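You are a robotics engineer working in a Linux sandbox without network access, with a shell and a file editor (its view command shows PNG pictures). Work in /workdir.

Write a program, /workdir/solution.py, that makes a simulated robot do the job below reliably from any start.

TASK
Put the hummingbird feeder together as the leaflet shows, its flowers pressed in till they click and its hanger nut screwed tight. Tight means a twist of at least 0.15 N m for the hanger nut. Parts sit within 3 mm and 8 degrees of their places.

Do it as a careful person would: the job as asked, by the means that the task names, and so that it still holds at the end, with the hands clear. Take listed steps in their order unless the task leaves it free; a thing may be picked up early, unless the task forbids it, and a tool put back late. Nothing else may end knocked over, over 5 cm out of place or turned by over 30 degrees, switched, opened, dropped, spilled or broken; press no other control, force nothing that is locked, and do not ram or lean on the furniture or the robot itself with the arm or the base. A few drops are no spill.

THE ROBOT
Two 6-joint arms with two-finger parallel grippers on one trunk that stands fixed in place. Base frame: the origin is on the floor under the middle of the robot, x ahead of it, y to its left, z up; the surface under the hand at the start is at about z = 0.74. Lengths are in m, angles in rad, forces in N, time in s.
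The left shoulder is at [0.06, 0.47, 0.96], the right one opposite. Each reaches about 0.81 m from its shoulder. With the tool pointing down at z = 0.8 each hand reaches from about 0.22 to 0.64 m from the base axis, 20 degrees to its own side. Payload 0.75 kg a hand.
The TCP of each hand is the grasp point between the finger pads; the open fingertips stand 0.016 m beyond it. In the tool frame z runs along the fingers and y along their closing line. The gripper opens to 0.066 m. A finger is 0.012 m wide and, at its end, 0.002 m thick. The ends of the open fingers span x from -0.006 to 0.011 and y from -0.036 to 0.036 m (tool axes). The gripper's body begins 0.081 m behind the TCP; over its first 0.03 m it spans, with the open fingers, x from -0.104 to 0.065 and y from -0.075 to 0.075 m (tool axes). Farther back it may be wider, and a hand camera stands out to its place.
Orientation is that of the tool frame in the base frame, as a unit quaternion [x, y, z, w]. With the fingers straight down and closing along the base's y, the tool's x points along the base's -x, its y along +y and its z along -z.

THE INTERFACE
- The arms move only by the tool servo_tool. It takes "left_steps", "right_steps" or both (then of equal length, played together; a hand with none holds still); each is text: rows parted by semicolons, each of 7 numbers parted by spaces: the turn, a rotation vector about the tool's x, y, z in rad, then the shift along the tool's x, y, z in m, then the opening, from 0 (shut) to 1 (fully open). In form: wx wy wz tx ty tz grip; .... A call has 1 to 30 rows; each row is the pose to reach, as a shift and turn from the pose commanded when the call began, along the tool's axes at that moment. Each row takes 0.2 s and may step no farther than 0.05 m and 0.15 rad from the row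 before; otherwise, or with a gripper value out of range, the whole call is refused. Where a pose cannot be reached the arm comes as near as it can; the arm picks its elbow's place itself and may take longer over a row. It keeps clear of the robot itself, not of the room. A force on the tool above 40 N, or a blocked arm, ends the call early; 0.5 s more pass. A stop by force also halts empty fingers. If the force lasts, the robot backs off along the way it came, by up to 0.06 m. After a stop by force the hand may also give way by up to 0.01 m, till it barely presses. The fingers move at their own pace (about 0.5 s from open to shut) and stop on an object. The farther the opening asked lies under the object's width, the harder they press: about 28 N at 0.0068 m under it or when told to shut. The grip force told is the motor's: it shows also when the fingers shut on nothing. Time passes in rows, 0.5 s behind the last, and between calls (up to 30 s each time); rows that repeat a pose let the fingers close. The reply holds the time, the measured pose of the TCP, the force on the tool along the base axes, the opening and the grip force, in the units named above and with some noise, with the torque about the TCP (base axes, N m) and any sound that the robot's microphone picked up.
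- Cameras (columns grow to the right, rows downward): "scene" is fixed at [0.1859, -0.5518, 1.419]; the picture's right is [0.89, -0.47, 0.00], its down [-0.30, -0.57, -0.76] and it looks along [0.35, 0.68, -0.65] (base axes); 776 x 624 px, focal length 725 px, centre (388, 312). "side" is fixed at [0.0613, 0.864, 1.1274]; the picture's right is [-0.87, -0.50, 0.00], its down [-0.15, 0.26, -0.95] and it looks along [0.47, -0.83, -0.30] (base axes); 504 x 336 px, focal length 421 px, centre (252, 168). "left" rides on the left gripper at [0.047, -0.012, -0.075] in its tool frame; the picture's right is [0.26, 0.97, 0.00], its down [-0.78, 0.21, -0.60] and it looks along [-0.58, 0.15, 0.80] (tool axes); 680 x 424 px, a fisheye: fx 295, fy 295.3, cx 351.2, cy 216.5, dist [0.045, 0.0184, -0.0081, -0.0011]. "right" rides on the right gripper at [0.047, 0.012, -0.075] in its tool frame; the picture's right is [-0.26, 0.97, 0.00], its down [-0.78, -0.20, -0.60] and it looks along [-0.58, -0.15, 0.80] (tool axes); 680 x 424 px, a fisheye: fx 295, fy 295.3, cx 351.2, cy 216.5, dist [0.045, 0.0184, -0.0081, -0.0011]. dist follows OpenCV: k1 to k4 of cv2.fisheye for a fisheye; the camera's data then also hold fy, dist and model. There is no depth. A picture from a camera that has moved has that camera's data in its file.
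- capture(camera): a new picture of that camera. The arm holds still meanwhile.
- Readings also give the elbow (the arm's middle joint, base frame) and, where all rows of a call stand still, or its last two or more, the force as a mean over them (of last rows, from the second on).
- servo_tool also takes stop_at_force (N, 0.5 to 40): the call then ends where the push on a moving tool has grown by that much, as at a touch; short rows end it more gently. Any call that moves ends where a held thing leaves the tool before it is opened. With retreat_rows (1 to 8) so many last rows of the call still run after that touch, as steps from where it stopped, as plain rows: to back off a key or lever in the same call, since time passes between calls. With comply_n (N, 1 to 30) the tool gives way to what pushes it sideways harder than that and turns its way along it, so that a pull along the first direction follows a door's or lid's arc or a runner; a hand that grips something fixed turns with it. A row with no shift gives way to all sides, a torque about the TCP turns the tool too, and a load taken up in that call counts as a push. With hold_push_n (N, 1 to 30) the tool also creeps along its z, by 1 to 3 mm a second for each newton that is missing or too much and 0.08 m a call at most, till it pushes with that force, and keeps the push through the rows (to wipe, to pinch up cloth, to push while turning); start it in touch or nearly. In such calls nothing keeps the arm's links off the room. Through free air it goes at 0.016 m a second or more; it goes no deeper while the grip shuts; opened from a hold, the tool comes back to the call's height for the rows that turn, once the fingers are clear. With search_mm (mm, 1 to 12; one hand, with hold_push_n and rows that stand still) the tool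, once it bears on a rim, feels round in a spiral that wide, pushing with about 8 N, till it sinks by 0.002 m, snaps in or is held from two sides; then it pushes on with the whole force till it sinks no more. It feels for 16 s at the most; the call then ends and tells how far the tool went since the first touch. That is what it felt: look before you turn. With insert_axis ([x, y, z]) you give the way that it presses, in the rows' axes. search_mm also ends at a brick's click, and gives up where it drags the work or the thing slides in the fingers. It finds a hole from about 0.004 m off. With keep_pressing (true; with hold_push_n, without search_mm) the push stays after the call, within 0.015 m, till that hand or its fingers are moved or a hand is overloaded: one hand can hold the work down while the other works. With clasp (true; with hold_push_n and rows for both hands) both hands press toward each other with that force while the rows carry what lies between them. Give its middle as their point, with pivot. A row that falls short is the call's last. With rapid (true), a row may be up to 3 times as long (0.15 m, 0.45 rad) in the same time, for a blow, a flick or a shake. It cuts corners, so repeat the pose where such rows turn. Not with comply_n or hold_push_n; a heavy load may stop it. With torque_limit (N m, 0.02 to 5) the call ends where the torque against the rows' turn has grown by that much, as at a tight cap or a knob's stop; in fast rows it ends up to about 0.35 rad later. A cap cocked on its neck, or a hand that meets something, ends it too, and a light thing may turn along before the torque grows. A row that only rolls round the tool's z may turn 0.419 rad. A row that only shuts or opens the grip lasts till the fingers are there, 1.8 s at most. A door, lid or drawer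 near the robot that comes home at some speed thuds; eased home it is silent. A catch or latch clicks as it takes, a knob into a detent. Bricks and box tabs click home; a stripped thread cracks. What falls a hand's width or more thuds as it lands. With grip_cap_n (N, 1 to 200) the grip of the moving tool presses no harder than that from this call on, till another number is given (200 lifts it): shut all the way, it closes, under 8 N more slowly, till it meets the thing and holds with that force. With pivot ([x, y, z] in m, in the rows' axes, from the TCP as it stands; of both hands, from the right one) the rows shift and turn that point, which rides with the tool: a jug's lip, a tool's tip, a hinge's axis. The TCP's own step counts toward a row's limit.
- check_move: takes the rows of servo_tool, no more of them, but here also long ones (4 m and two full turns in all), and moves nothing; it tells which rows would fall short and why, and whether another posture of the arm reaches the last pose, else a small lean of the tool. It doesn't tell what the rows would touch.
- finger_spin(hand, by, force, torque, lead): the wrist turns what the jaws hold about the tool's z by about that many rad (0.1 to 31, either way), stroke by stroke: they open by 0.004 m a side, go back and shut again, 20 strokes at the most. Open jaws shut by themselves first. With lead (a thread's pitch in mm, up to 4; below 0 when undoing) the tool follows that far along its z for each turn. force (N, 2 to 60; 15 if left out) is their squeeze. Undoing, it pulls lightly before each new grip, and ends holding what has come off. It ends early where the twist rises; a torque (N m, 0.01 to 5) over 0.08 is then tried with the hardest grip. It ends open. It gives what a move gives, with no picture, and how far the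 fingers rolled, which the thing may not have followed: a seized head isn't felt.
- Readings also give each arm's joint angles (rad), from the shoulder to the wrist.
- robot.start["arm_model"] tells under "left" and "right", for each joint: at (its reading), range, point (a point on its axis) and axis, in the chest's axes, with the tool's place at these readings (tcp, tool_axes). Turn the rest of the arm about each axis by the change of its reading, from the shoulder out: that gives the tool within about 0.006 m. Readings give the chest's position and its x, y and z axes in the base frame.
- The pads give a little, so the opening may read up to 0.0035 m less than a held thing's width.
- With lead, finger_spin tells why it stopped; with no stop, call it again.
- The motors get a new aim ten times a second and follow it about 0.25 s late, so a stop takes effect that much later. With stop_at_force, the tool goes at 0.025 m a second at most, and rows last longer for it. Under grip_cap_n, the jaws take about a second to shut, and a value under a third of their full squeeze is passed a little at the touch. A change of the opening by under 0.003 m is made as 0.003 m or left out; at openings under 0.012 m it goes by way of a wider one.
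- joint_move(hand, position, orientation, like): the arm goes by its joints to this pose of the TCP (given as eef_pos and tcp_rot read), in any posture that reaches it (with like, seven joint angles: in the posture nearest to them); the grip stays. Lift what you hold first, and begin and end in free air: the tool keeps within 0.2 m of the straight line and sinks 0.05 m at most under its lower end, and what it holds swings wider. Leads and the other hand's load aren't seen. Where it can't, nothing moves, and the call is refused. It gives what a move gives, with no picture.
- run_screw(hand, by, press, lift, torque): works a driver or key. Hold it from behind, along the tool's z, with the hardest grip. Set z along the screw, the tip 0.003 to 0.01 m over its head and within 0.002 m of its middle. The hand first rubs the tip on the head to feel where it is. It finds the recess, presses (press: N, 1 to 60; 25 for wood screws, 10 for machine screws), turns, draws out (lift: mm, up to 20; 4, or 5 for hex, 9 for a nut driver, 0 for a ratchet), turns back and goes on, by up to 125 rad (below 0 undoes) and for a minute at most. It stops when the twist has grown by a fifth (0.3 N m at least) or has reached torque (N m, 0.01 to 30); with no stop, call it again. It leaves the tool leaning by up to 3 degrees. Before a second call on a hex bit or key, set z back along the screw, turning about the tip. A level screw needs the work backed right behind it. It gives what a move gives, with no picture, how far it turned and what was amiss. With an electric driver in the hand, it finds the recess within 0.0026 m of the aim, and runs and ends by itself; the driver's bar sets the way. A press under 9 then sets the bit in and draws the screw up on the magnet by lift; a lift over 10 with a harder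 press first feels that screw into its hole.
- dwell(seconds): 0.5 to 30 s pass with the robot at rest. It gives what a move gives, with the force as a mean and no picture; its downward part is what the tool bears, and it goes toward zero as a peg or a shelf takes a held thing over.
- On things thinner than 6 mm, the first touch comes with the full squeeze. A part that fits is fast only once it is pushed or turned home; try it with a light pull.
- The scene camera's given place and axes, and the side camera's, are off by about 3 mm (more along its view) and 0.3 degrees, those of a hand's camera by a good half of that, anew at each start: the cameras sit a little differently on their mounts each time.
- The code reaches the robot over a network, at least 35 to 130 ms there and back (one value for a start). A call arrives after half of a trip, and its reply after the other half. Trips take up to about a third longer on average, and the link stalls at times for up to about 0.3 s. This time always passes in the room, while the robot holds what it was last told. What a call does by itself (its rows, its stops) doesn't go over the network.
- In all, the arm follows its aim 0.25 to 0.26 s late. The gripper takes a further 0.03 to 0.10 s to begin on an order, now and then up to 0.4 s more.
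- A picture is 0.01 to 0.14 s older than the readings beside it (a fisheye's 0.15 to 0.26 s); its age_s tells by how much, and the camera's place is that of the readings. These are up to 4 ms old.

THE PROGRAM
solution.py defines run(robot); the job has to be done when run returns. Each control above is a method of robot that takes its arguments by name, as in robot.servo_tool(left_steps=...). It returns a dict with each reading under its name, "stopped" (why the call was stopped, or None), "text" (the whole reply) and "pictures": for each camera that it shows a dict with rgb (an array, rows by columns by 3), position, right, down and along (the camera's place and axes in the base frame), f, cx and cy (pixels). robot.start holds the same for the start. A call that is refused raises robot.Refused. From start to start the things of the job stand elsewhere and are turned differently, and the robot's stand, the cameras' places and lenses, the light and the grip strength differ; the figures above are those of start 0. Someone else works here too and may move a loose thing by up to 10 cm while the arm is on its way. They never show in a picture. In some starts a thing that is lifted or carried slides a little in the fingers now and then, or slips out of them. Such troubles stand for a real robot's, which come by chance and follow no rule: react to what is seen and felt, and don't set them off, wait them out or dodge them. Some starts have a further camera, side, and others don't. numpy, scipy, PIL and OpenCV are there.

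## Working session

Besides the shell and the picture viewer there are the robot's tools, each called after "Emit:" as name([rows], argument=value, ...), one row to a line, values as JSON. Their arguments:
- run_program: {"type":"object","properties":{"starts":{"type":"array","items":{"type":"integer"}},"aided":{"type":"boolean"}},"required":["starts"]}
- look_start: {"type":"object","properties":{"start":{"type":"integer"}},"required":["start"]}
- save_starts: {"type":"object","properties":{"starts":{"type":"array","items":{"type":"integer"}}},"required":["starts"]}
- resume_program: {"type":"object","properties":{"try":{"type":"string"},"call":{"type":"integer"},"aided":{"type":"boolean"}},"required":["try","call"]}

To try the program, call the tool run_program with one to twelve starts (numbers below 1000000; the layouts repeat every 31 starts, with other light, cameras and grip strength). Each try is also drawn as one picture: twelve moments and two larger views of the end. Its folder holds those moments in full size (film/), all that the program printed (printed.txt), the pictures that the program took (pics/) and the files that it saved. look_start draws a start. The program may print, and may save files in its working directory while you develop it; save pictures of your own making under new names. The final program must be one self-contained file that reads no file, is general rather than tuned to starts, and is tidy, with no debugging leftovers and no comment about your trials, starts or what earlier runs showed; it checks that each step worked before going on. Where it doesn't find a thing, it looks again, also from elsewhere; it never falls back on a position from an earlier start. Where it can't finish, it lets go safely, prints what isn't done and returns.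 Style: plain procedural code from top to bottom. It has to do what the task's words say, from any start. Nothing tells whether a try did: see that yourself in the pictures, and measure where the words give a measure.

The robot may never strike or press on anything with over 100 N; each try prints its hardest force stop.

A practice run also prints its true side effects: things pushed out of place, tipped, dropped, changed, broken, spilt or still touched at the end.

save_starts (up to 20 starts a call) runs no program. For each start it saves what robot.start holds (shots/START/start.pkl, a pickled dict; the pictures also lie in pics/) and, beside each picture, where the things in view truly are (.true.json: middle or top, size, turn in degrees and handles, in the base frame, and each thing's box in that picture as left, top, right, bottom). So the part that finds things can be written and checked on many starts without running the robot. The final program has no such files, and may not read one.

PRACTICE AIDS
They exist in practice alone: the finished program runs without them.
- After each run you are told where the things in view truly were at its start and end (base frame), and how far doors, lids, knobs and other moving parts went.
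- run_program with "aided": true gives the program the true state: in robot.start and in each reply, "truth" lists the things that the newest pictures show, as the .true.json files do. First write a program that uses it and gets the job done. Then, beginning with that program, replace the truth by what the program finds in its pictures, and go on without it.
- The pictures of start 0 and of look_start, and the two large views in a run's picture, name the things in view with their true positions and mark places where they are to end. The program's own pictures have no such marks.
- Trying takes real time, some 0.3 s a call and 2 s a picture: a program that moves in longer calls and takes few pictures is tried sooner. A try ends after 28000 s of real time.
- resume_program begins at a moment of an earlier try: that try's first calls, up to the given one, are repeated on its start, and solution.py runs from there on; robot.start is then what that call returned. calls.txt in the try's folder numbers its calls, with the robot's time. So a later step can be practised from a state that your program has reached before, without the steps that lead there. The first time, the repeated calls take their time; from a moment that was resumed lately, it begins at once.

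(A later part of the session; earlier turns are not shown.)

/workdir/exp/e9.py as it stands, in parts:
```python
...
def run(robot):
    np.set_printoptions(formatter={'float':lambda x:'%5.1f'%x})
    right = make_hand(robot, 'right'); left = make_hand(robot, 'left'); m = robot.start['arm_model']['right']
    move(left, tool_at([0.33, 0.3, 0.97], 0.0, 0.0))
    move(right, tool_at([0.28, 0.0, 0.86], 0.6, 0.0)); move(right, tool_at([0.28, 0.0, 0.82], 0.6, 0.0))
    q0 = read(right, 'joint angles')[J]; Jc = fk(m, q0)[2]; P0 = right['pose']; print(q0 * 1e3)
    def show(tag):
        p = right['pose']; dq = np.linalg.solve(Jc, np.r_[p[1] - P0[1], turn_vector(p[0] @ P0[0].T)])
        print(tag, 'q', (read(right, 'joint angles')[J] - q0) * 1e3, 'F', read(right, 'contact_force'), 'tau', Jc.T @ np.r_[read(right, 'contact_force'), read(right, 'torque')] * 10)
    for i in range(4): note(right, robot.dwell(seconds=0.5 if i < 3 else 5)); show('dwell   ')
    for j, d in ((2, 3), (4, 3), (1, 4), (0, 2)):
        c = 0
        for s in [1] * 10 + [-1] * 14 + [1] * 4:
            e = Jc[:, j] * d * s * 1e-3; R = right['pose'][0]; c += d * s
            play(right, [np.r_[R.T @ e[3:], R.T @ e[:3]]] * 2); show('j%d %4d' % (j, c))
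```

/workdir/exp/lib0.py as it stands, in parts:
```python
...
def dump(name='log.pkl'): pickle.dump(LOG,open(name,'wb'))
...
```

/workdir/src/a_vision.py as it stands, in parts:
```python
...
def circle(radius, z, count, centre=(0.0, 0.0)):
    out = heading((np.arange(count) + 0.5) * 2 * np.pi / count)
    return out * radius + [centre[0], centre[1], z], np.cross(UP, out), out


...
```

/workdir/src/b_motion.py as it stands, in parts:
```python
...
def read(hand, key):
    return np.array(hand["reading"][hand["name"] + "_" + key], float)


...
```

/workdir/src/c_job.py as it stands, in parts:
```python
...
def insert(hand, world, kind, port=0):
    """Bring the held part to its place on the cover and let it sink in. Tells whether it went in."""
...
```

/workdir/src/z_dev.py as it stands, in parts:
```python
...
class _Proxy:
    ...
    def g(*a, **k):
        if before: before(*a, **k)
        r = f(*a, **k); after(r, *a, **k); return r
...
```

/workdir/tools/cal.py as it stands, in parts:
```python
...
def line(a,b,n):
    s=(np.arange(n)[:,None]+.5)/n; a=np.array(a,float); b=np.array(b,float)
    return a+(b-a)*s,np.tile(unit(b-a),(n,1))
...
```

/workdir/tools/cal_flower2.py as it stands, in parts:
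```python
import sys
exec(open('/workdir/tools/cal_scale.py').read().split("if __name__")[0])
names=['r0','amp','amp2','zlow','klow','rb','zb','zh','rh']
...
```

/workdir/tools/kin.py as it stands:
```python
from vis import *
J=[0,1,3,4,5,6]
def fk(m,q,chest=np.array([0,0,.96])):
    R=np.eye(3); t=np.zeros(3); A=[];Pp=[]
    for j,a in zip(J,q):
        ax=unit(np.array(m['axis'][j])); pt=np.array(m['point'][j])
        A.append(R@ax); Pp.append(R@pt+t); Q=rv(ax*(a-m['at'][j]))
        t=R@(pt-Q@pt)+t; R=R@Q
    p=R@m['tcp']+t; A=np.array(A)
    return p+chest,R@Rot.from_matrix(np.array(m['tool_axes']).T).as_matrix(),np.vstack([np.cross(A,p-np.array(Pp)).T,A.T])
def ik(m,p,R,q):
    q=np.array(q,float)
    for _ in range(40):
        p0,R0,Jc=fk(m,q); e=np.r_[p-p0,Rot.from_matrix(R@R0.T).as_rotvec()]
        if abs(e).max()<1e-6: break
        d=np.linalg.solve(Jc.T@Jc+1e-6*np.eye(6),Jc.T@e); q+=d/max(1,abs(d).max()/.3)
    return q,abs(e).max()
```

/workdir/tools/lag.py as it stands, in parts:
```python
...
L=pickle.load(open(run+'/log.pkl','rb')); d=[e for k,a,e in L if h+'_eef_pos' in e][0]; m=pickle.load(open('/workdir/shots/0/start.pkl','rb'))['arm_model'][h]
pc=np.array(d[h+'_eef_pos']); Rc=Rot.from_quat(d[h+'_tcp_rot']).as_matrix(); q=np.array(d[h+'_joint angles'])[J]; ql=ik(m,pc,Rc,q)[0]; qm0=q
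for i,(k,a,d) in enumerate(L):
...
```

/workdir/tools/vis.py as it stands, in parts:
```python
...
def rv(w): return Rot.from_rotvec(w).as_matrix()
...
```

View /workdir/view/g.png

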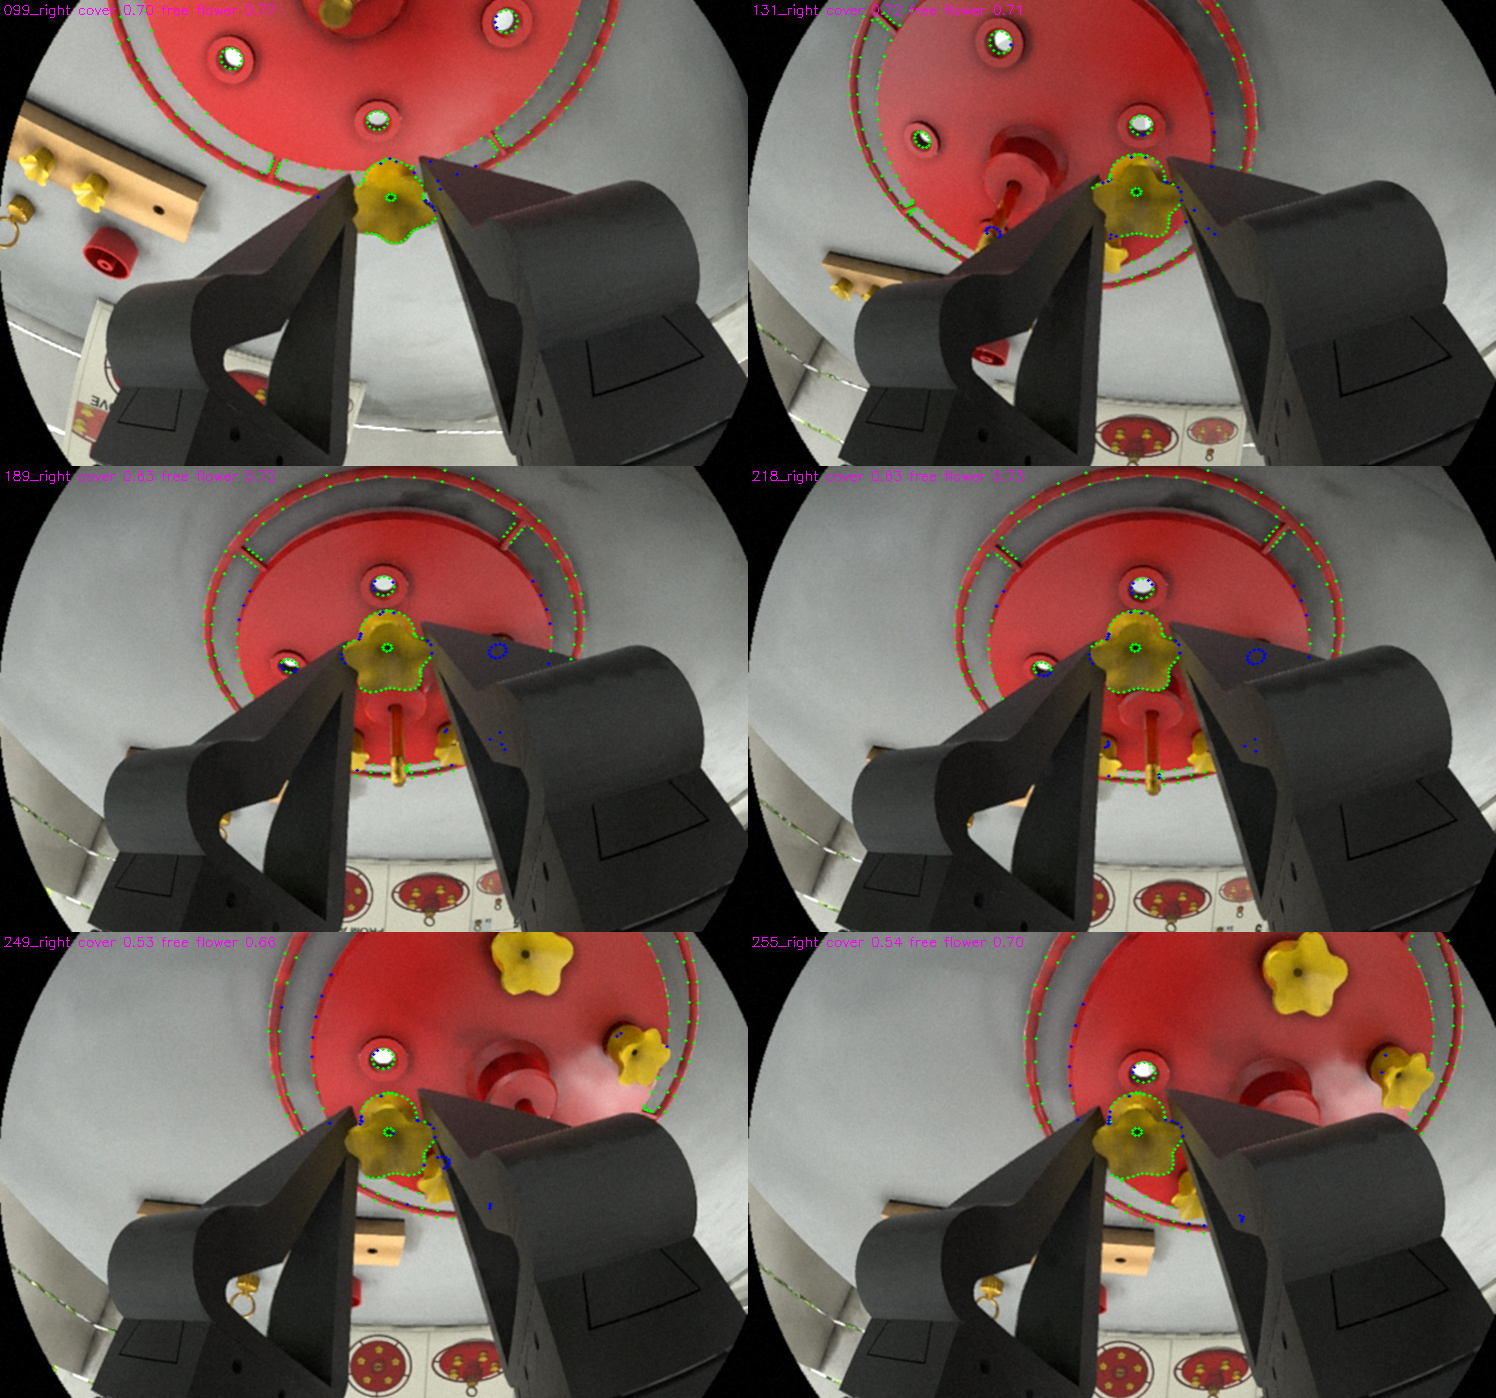

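```bash
cd /workdir && cat > tools/dump.py <<'EOF'
# dump.py run from to : readings and truth per call
import sys,glob,pickle,numpy as np
np.set_printoptions(precision=1,suppress=True,linewidth=200)
run=glob.glob('/workdir/runs/%s*'%sys.argv[1])[0]; L=pickle.load(open(run+'/log.pkl','rb')); V={v['tag']:v for v in pickle.load(open(run+'/fits.pkl','rb'))}
h=sys.argv[4] if len(sys.argv)>4 else 'right'; names=sys.argv[5:] or ['cover','flower']
for i in range(int(sys.argv[2]),min(int(sys.argv[3])+1,len(L))):
    k,a,e=L[i]
    if h+'_eef_pos' in e:
        p=np.array(e[h+'_eef_pos']); rows=a.get(h+'_steps','').split(';')
        print(i,k[:5],'t%.1f'%e['clock'],p*1e3,'F',np.array(e[h+'_contact_force']),'w%.1f'%(e[h+'_gripper_width']*1e3),'rows',len(rows),np.array(rows[-1].split(),float)[3:6]*1e3 if rows[0] else '',{x:y for x,y in a.items() if 'steps' not in x and x!='insert_axis'},e['stopped'] or '')
    elif k=='capture':
        print(i,'pic',end=' ')
        for n in names:
            T=sorted([t for t in e.get('truth',[]) if n in t['name'] and 'holder' not in t['name']],key=lambda t:-t['centre'][2])
            for t in T[:1]: print(n,np.array(t['centre'])*1e3,'yaw',t['yaw'],'tilt',t['tilt'],end=' | ')
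        for c,pc in e['pics'].items():
            for f in V.get(pc['tag'],{'fits':{}})['fits'].values():
                if f['score']>.4: print('fit',f['kind'],f['pose'][1]*1e3,'ax',f['pose'][0][:2,2]*57.3,'yaw %.1f'%(np.degrees(np.arctan2(f['pose'][0][1,0],f['pose'][0][0,0]))),end=' | ')
        print()
EOF
python3 tools/dump.py 020 186 219 | cut -c1-260
```

```text
186 servo t259.9 [249.3 -32.2 905.3] F [-3.7 -9.8 -1.4] w22.6 rows 12 [184.6 226.3 -15.2] {} 
187 pic cover [301. -15. 782.] yaw -153.0 tilt 0 | flower [248. -28. 888.] yaw -83.0 tilt 4 | fit cover [303.3 -18.7 765.1] ax [0.  0.1] yaw -24.9 | fit free flower [248.2 -32.4 879. ] ax [-0.8 -1.7] yaw -24.2 | 
188 servo t261.7 [251.1 -26.3 833.7] F [-0.1 -0.9  2. ] w22.6 rows 3 [11.7  3.7 75.5] {} 
189 pic cover [301. -15. 782.] yaw -153.0 tilt 0 | flower [249. -23. 816.] yaw -83.0 tilt 4 | fit cover [304.2 -19.4 768.2] ax [-0.1 -0.1] yaw 46.9 | fit free flower [248.8 -28.3 806.6] ax [ 0.  -0.1] yaw -25.7 | 
190 servo t264.8 [252.3 -26.8 821.6] F [-1.  -0.5  2.6] w22.6 rows 3 [ 0.9 -1.4 11.9] {} 
191 servo t265.7 [251.5 -29.4 813.6] F [-1.8 -2.   2. ] w22.6 rows 2 [ 1.7 -1.5  7. ] {} 
192 servo t266.7 [252.8 -27.  813. ] F [-0.1  2.7  2.6] w22.6 rows 2 [-1.2  0.7  1.5] {} 
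193 servo t267.6 [252.1 -28.2 811.3] F [0.  1.2 2.1] w22.6 rows 2 [ 0.9 -1.1  1.1] {} 
194 servo t270.2 [252.1 -27.9 809.6] F [-1.   0.3  5.5] w22.6 rows 10 [0. 0. 0.] {'hold_push_n': 3} 
195 servo t271.0 [252.2 -30.7 824.7] F [-0.6 -0.2 -4.8] w22.6 rows 1 [ -8.6   1.7 -32.1] {} 
196 pic cover [301. -16. 782.] yaw -152.0 tilt 0 | flower [250. -28. 807.] yaw -83.0 tilt 4 | fit cover [304.1 -20.4 767.2] ax [0.  0.1] yaw 47.8 | fit free flower [249.7 -33.5 798.1] ax [-0.   1.2] yaw -25.2 | 
197 servo t273.2 [253.9 -26.4 821.7] F [-0.1  1.1  2.4] w22.6 rows 2 [ 5.6 -2.2 19.5] {} 
198 servo t274.4 [252.5 -32.5 813.4] F [-0.2 -1.9  1.8] w22.6 rows 2 [ 3.2 -2.7  5.5] {} 
199 servo t275.3 [253.4 -31.  811.9] F [-1.1 -3.8  2.6] w22.6 rows 2 [-0.8  3.9  1.3] {} 
200 servo t276.3 [254.2 -31.6 810.9] F [-1.6 -8.   2.1] w22.6 rows 2 [0.3 1.2 0.6] {} 
201 servo t277.3 [254.  -31.  810.7] F [-2.  -6.7  4.8] w22.6 rows 2 [0.8 2.1 0.5] {} 
202 servo t278.2 [253.9 -30.2 810.5] F [ -3.1 -10.    5.4] w22.6 rows 2 [0.8 1.4 0.5] {} 
203 servo t279.2 [253.5 -29.3 810.5] F [-3.1 -8.9  4.3] w22.6 rows 2 [1.  0.7 0.5] {} 
204 servo t280.2 [253.3 -28.2 810.5] F [2.1 1.2 7.5] w22.6 rows 2 [ 2.3 -1.6  1.7] {} 
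205 servo t281.1 [253.1 -28.3 810.6] F [ 1.5 -2.8  5.1] w22.6 rows 2 [ 1.2 -1.4  0.6] {} 
206 servo t282.1 [252.8 -28.5 810.5] F [2.9 2.9 4.9] w22.6 rows 2 [ 1.  -1.4  0.6] {} 
207 servo t284.7 [252.6 -28.6 810.4] F [ 2.  -0.3  5.9] w22.6 rows 10 [0. 0. 0.] {'hold_push_n': 3} 
208 servo t285.4 [250.  -32.2 827. ] F [-0.7  0.9 -4.5] w22.6 rows 1 [-11.    0.5 -34.6] {} 
209 pic cover [299. -16. 782.] yaw -151.0 tilt 0 | flower [247. -29. 810.] yaw -83.0 tilt 4 | fit cover [302.  -19.5 767.1] ax [ 0.  -0.1] yaw 48.3 | fit free flower [247.5 -34.8 800.7] ax [0.2 0.7] yaw -25.2 | 
210 servo t287.8 [250.9 -26.3 820.5] F [-3.5 -8.5  1.7] w22.6 rows 2 [-0.2  2.3 18.7] {} 
211 servo t288.8 [254.1 -24.2 818. ] F [0.9 1.4 2.6] w22.6 rows 2 [-0.1 -2.7  6.2] {} 
212 servo t289.7 [254.4 -27.5 814.6] F [0.9 1.7 3.3] w22.6 rows 2 [ 3.1 -3.3  3.6] {} 
213 servo t290.7 [253.9 -29.3 812.3] F [0.  0.8 2.4] w22.6 rows 2 [ 1.8 -0.1  1.9] {} 
214 servo t291.6 [252.7 -29.9 810.9] F [-2.4 -7.8  2.8] w22.6 rows 2 [-0.7  2.4 -0.4] {} 
215 servo t292.6 [253.5 -28.6 810.8] F [-2.  -5.6  6.3] w22.6 rows 2 [-0.9  1.4  0.7] {} 
216 servo t295.2 [253.9 -27.9 810.7] F [-1.5 -6.   4.1] w22.6 rows 10 [0. 0. 0.] {'hold_push_n': 3} 
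217 servo t296.1 [251.9 -31.2 828.8] F [ 1.4  3.  -4.7] w22.6 rows 1 [ -3.2   0.2 -32.7] {} 
218 pic cover [300. -15. 782.] yaw -151.0 tilt 0 | flower [249. -27. 812.] yaw -82.0 tilt 3 | fit cover [302.7 -19.1 767.1] ax [-0.  -0.2] yaw 48.1 | fit free flower [249.3 -33.1 802.8] ax [0.3 0.3] yaw -23.8 | 
219 servo t299.0 [249.8 -29.  822. ] F [1.5 1.6 2.8] w22.6 rows 2 [ 8.6 -1.3 21.1] {} 
```

```bash
cd /workdir && cat > tools/rng.py <<'EOF'
# rng.py run... : vertical camera-to-cover distance as fitted, against the true height of the held part over the cover
import sys,glob,pickle,numpy as np
np.set_printoptions(precision=1,suppress=True,linewidth=200)
for r in sys.argv[1:]:
  for run in sorted(glob.glob('/workdir/runs/%s*'%r)):
    L=pickle.load(open(run+'/log.pkl','rb')); V={v['tag']:v for v in pickle.load(open(run+'/fits.pkl','rb'))}; last=None
    for i,(k,a,e) in enumerate(L):
        if 'right_eef_pos' in e: last=e
        if k!='capture': continue
        for c,pc in e['pics'].items():
            F=V.get(pc['tag'],{'fits':{}})['fits']
            if 'cover' in F and F['cover']['score']>.5 and c!='scene' and last[c+'_gripper_width']<.05 and F['cover']['pose'][1][2]<.78:
                f=F['cover']; d=(f['cam'][1]-f['pose'][1])@f['pose'][0][:,2]
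                T=sorted([t for t in e.get('truth',[]) if t['name'] in('flower port','ant moat cup','hanger nut')],key=lambda t:-t['foot_top_z'][0])
                if T: print(run[-10:],i,'cam over cover %.1f'%(d*1e3),'read cam z-767 %.1f'%(pc['position'][2]*1e3-767),'true held over cover %.0f'%(T[0]['foot_top_z'][0]*1e3-767),'diff %.1f'%(d*1e3-T[0]['foot_top_z'][0]*1e3+767),'sc %.2f'%f['score'])
EOF
python3 tools/rng.py 020; python3 tools/dump.py 020 249 261 | cut -c1-200
```

```text
020_start0 62 cam over cover 104.9 read cam z-767 112.6 true held over cover -18 diff 122.9 sc 0.76
020_start0 97 cam over cover 199.9 read cam z-767 197.4 true held over cover 106 diff 93.9 sc 0.72
020_start0 99 cam over cover 135.4 read cam z-767 134.4 true held over cover 42 diff 93.4 sc 0.70
020_start0 129 cam over cover 202.6 read cam z-767 200.0 true held over cover 104 diff 98.6 sc 0.78
020_start0 131 cam over cover 134.3 read cam z-767 133.1 true held over cover 35 diff 99.3 sc 0.72
020_start0 158 cam over cover 202.0 read cam z-767 200.4 true held over cover 105 diff 97.0 sc 0.75
020_start0 160 cam over cover 135.6 read cam z-767 135.3 true held over cover 40 diff 95.6 sc 0.57
020_start0 187 cam over cover 207.5 read cam z-767 205.3 true held over cover 108 diff 99.5 sc 0.77
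020_start0 189 cam over cover 135.6 read cam z-767 134.4 true held over cover 36 diff 99.6 sc 0.63
020_start0 196 cam over cover 127.2 read cam z-767 126.3 true held over cover 27 diff 100.2 sc 0.60
020_start0 209 cam over cover 130.2 read cam z-767 129.4 true held over cover 30 diff 100.2 sc 0.59
020_start0 218 cam over cover 132.2 read cam z-767 131.5 true held over cover 32 diff 100.2 sc 0.63
020_start0 247 cam over cover 195.9 read cam z-767 194.2 true held over cover 101 diff 94.9 sc 0.66
020_start0 249 cam over cover 130.8 read cam z-767 130.2 true held over cover 36 diff 94.8 sc 0.53
020_start0 255 cam over cover 123.6 read cam z-767 123.9 true held over cover 30 diff 93.6 sc 0.54
249 pic cover [300. -17. 782.] yaw -151.0 tilt 0 | flower [296. -68. 817.] yaw -82.0 tilt 4 | fit cover [300.4 -21.2 768.1] ax [-0.1  0.1] yaw 48.9 | fit free flower [296.8 -73.3 806.9] ax [-0.1  0. ]
250 servo t339.2 [295.1 -74.2 816. ] F [1.  1.6 2.9] w20.7 rows 3 [ 2.  -3.5 12.3] {} 
251 servo t340.2 [294.8 -76.7 807.6] F [-0.3 -0.5  1.7] w20.7 rows 2 [ 0.5 -0.7  6.5] {} 
252 servo t341.2 [295.6 -74.6 804.1] F [0.5 2.1 2.9] w20.7 rows 2 [-0.5  1.   4.1] {} 
253 servo t343.8 [296.1 -73.2 803.1] F [-0.7  1.1  4.8] w20.7 rows 10 [0. 0. 0.] {'hold_push_n': 3} 
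254 servo t344.6 [295.6 -77.  819.8] F [-0.1  0.1 -4.6] w20.7 rows 1 [ -8.2   1.4 -33.1] {} 
255 pic cover [300. -17. 782.] yaw -150.0 tilt 0 | flower [295. -73. 810.] yaw -80.0 tilt 4 | fit cover [300.2 -21.6 767.9] ax [ 0. -0.] yaw 48.8 | fit free flower [294.9 -78.6 799.7] ax [-0.   0.7] y
256 servo t346.8 [295.9 -74.4 814.1] F [-4.4 -7.7  1.8] w20.7 rows 2 [ 3.2  0.8 17.5] {} 
257 servo t348.0 [296.8 -72.6 812.5] F [-0.1  1.3  3.7] w20.7 rows 2 [ 2.3 -2.1  5.9] {} 
258 servo t349.0 [296.8 -75.8 808.2] F [0.9 0.  2.2] w20.7 rows 2 [ 2.  -2.3  3.2] {} 
259 servo t349.9 [296.7 -75.9 807.2] F [0.6 1.4 3.3] w20.7 rows 2 [1.  0.5 2. ] {} 
260 servo t350.9 [296.7 -75.8 806.1] F [0.9 0.7 2.9] w20.7 rows 2 [0.5 0.7 0.6] {} 
261 servo t353.5 [296.5 -75.4 803.7] F [-1.9 -1.1  4.8] w20.7 rows 10 [0. 0. 0.] {'hold_push_n': 3} 
```

```bash
cd /workdir && python3 tools/dump.py 020 233 245 right holder| cut -c1-170; python3 tools/dump.py 020 145 155 right holder| cut -c1-170; python3 tools/ov.py 020 view/g.png 4 3 300,110,420,240 240 244 247 249 180 184 187 189
```

```text
233 servo t319.1 [ 448.8 -228.2  919.4] F [-7.5 -4.6 -0.7] w65.9 rows 12 [-113.7 -258.1   14.5] {} 
234 pic fit flower [ 470.1 -261.3  750. ] ax [0. 0.] yaw 36.1 | 
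235 servo t321.2 [ 466.3 -260.9  850.9] F [0.7 1.5 2.8] w41.7 rows 4 [ 19.8 -40.5  71. ] {} 
236 pic fit flower [ 468.1 -262.2  752.2] ax [0. 0.] yaw 35.2 | 
237 servo t323.1 [ 464.8 -264.7  800.8] F [1.5 1.  3.7] w41.7 rows 4 [ 6.9 -2.4 49.8] {} 
238 pic fit flower [ 468.2 -262.7  752.2] ax [0. 0.] yaw 35.6 | 
239 servo t324.9 [ 466.3 -266.3  781.7] F [-6.8 -2.7  2.9] w41.7 rows 3 [-5.7 -0.2 15.6] {} 
240 servo t325.8 [ 468.5 -265.1  774.6] F [-5.9 -3.6  4.1] w41.7 rows 2 [-0.1  4.1  8.2] {} 
241 pic fit flower [ 468.1 -262.9  752.4] ax [0. 0.] yaw 35.7 | 
242 servo t327.8 [ 469.2 -263.5  774.5] F [-7.1 -4.4  4.9] w20.7 rows 3 [0. 0. 0.] {} 
243 servo t328.9 [ 466.  -265.   800.2] F [-0.7  0.3 -3.7] w20.7 rows 3 [ -5.5   0.8 -38.6] {} 
244 pic fit free flower [ 465.  -265.5  779. ] ax [ 2.3 -0.7] yaw 36.7 | 
245 servo t330.9 [ 465.3 -265.4  891.2] F [-0.7 -0.4 -5. ] w20.7 rows 4 [ -7.5  -0.2 -90.8] {} 
145 pic fit flower [ 478.2 -164.7  749.3] ax [0. 0.] yaw 37.2 | 
146 servo t209.9 [ 476.  -161.6  855.3] F [1.8 1.6 2.7] w42.1 rows 4 [ 22.9 -35.5  75.2] {} 
147 pic fit flower [ 476.4 -166.   750.8] ax [0. 0.] yaw 36.2 | 
148 servo t212.0 [ 474.4 -167.5  800.3] F [1.6 1.  3.6] w42.1 rows 5 [ 9.6 -6.2 53.7] {} 
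149 pic fit flower [ 475.7 -166.4  752.2] ax [0. 0.] yaw 35.7 | 
150 servo t213.7 [ 474.5 -167.6  782.6] F [-6.7 -5.   3.1] w42.1 rows 3 [-3.4  1.4 14.6] {} 
151 servo t214.7 [ 476.4 -166.8  775.8] F [-6.6 -4.2  2.9] w42.1 rows 2 [-0.6  0.1  8. ] {} 
152 pic fit flower [ 475.5 -166.9  752.7] ax [0. 0.] yaw 35.8 | 
153 servo t216.6 [ 476.4 -166.9  775.5] F [-8.2 -4.4  2.4] w21.1 rows 3 [0. 0. 0.] {} 
154 servo t217.8 [ 474.3 -168.4  801.8] F [ 0.2  0.7 -5. ] w21.1 rows 3 [ -6.    0.8 -40.8] {} 
155 pic fit free flower [ 472.9 -169.4  779.4] ax [1.8 0.7] yaw 37.7 | 
```

View /workdir/view/g.png

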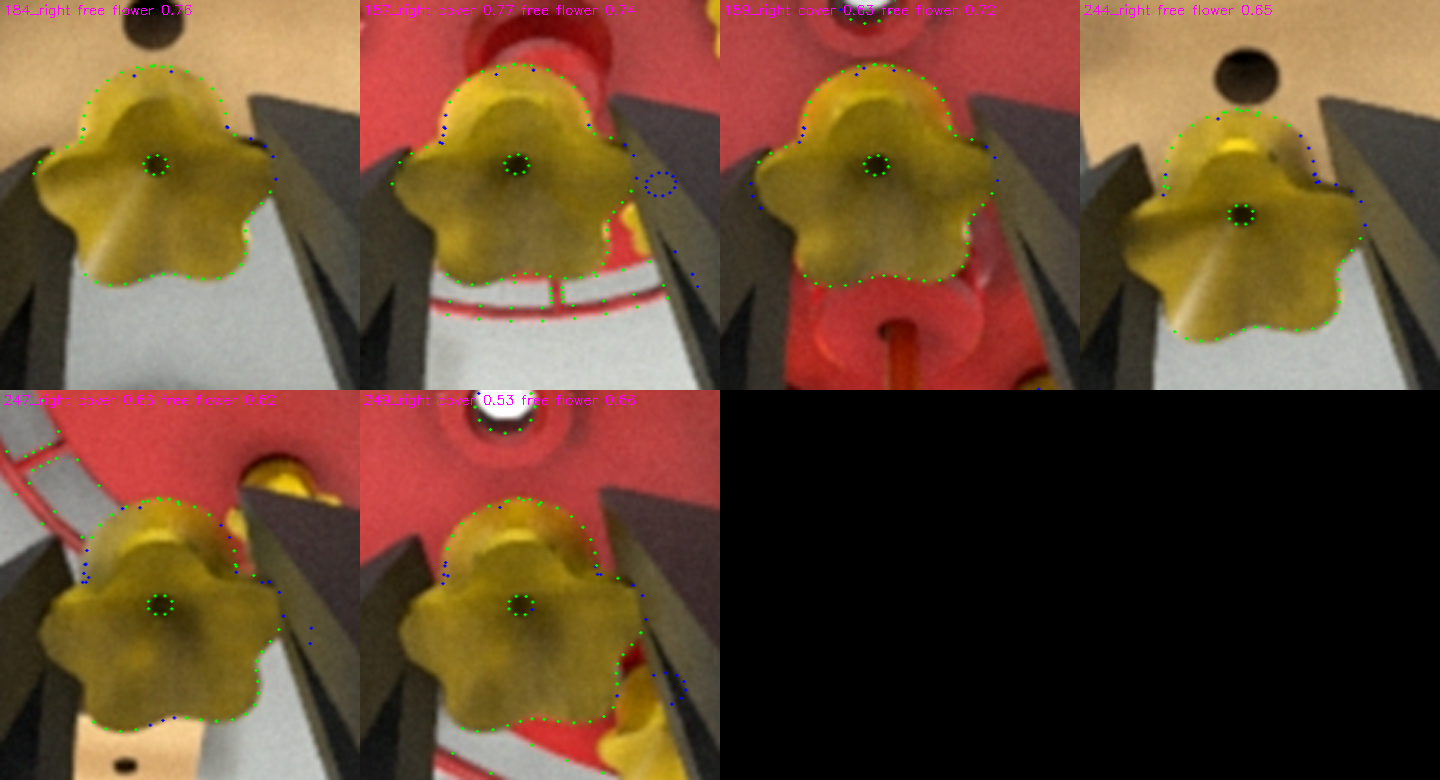

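```bash
cd /workdir && cat > tools/fric.py <<'EOF'
import sys,glob,pickle; sys.path.insert(0,'/workdir/tools')
from kin import *
import matplotlib; matplotlib.use('Agg'); import matplotlib.pyplot as plt
np.set_printoptions(precision=2,suppress=True,linewidth=200)
run=glob.glob('/workdir/runs/%s*'%sys.argv[1])[0]; L=pickle.load(open(run+'/log.pkl','rb')); h=sys.argv[2]; m=L[0][2]['arm_model'][h]
last=L[0][2]; out=[]; cmd=None; seg=0
for k,a,e in L[1:]:
    if h+'_eef_pos' not in e: continue
    q0=np.array(last[h+'_joint angles'])[J]; q1=np.array(e[h+'_joint angles'])[J]
    if h+'_steps' in a:
        p1,R1,Jc=fk(m,q1); tau=Jc.T@np.r_[e[h+'_contact_force'],e[h+'_torque']]
        p0,R0,J0=fk(m,q0); tau0=J0.T@np.r_[last[h+'_contact_force'],last[h+'_torque']]
        row=np.array(a[h+'_steps'].split(';')[-1].split(),float)
        if 'hold_push_n' not in a and np.linalg.norm(row[3:6])<.06:
            qc,_=ik(m,p0+R0@row[3:6],R0@rv(row[:3]),q0); out.append((qc-q0,q1-q0,tau0,tau))
    last=e
dc,dq,t0,t1=map(np.array,zip(*out))
fig,ax=plt.subplots(2,4,figsize=(16,8))
for j in range(4):
    jj=[0,1,2,4][j]
    x=(dc-dq)[:,jj]*1e3; y=(t1-t0)[:,jj]; ax[0,j].plot(x,y,'.'); K=(x@y)/(x@x); ax[0,j].set_title('j%d K=%.0f  resid %.1f mrad'%(jj,K*1e3,np.std(x-y/K)))
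    ax[1,j].plot(np.clip(dq[:,jj]*1e3,-30,30),t1[:,jj],'.'); ax[1,j].grid(); ax[0,j].grid()
plt.tight_layout(); plt.savefig('/workdir/view/g.png',dpi=90)
EOF
python3 -c "import matplotlib" && python3 tools/fric.py 020 right
```

```text
Traceback (most recent call last):
  File "<string>", line 1, in <module>
    import matplotlib
ModuleNotFoundError: No module named 'matplotlib'
```

View /workdir/view/g.png

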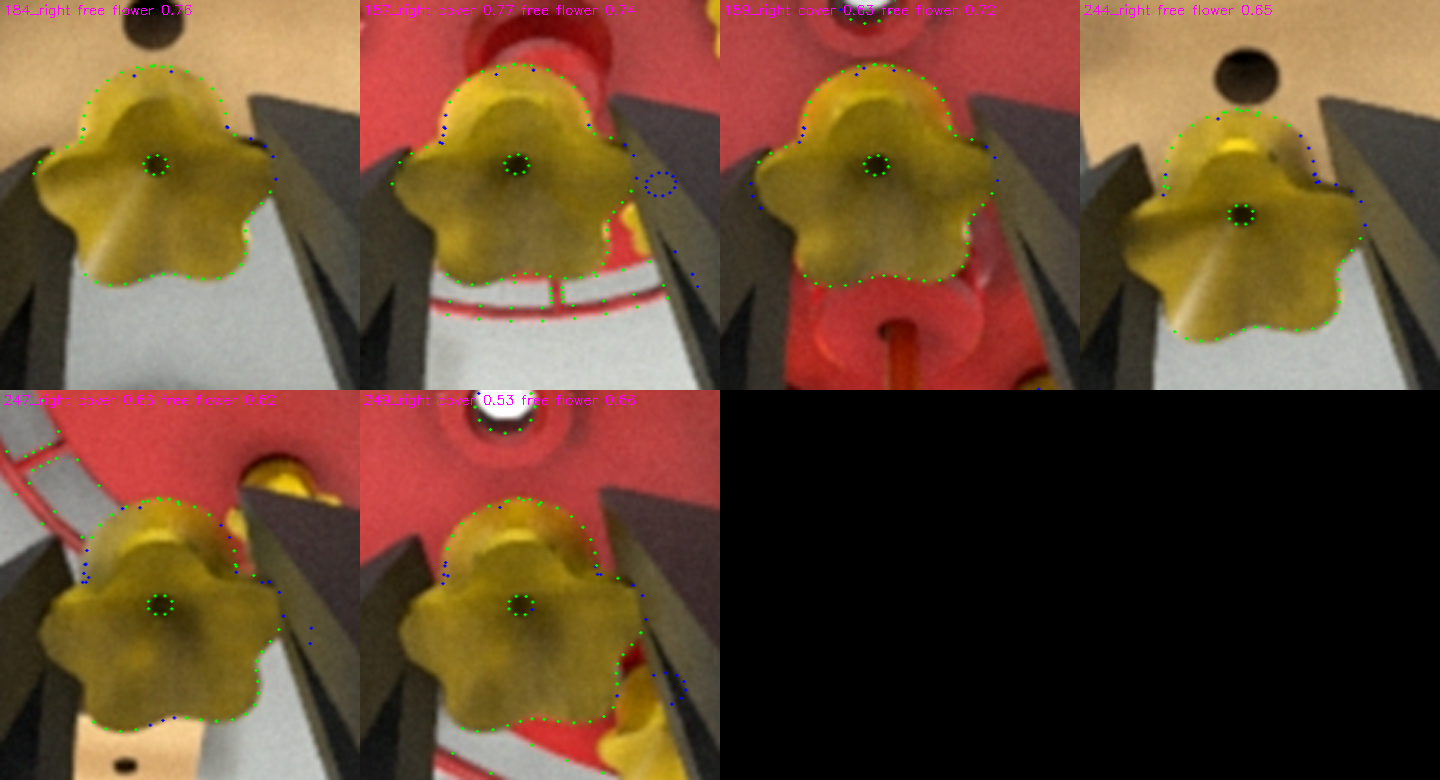

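```bash
cd /workdir && cat > tools/plot.py <<'EOF'
import cv2,numpy as np
def scatter(x,y,title,size=360,c=None):
    im=np.full((size,size,3),255,np.uint8); mx=abs(x).max()*1.05+1e-9; my=abs(y).max()*1.05+1e-9; h=size//2
    cv2.line(im,(0,h),(size,h),(200,200,200)); cv2.line(im,(h,0),(h,size),(200,200,200))
    for i,(a,b) in enumerate(zip(x,y)): cv2.circle(im,(int(h+a/mx*h),int(h-b/my*h)),2,(200,60,0) if c is None else c[i],-1)
    cv2.putText(im,title,(3,14),0,.42,(0,0,0)); cv2.putText(im,'x +-%.1f  y +-%.2f'%(mx,my),(3,size-5),0,.42,(0,0,0)); cv2.rectangle(im,(0,0),(size-1,size-1),(0,0,0)); return im
EOF
python3 - <<'EOF'
s=open('/workdir/tools/fric.py').read()
s=s.replace("import matplotlib; matplotlib.use('Agg'); import matplotlib.pyplot as plt","from plot import *")
s=s[:s.index('fig,ax=')]+'''A=[];B=[]
for jj in (0,1,2,4):
    x=(dc-dq)[:,jj]*1e3; y=(t1-t0)[:,jj]; K=(x@y)/(x@x); A.append(scatter(x,y,'j%d K=%.0f  resid %.1f mrad'%(jj,K*1e3,np.std(x-y/K))))
    B.append(scatter(np.clip(dq[:,jj]*1e3,-30,30),t1[:,jj],'torque after vs motion'))
cv2.imwrite('/workdir/view/g.png',np.vstack([np.hstack(A),np.hstack(B)]))
'''
open('/workdir/tools/fric.py','w').write(s)
EOF
python3 tools/fric.py 020 right
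```

```text
(no output)
```

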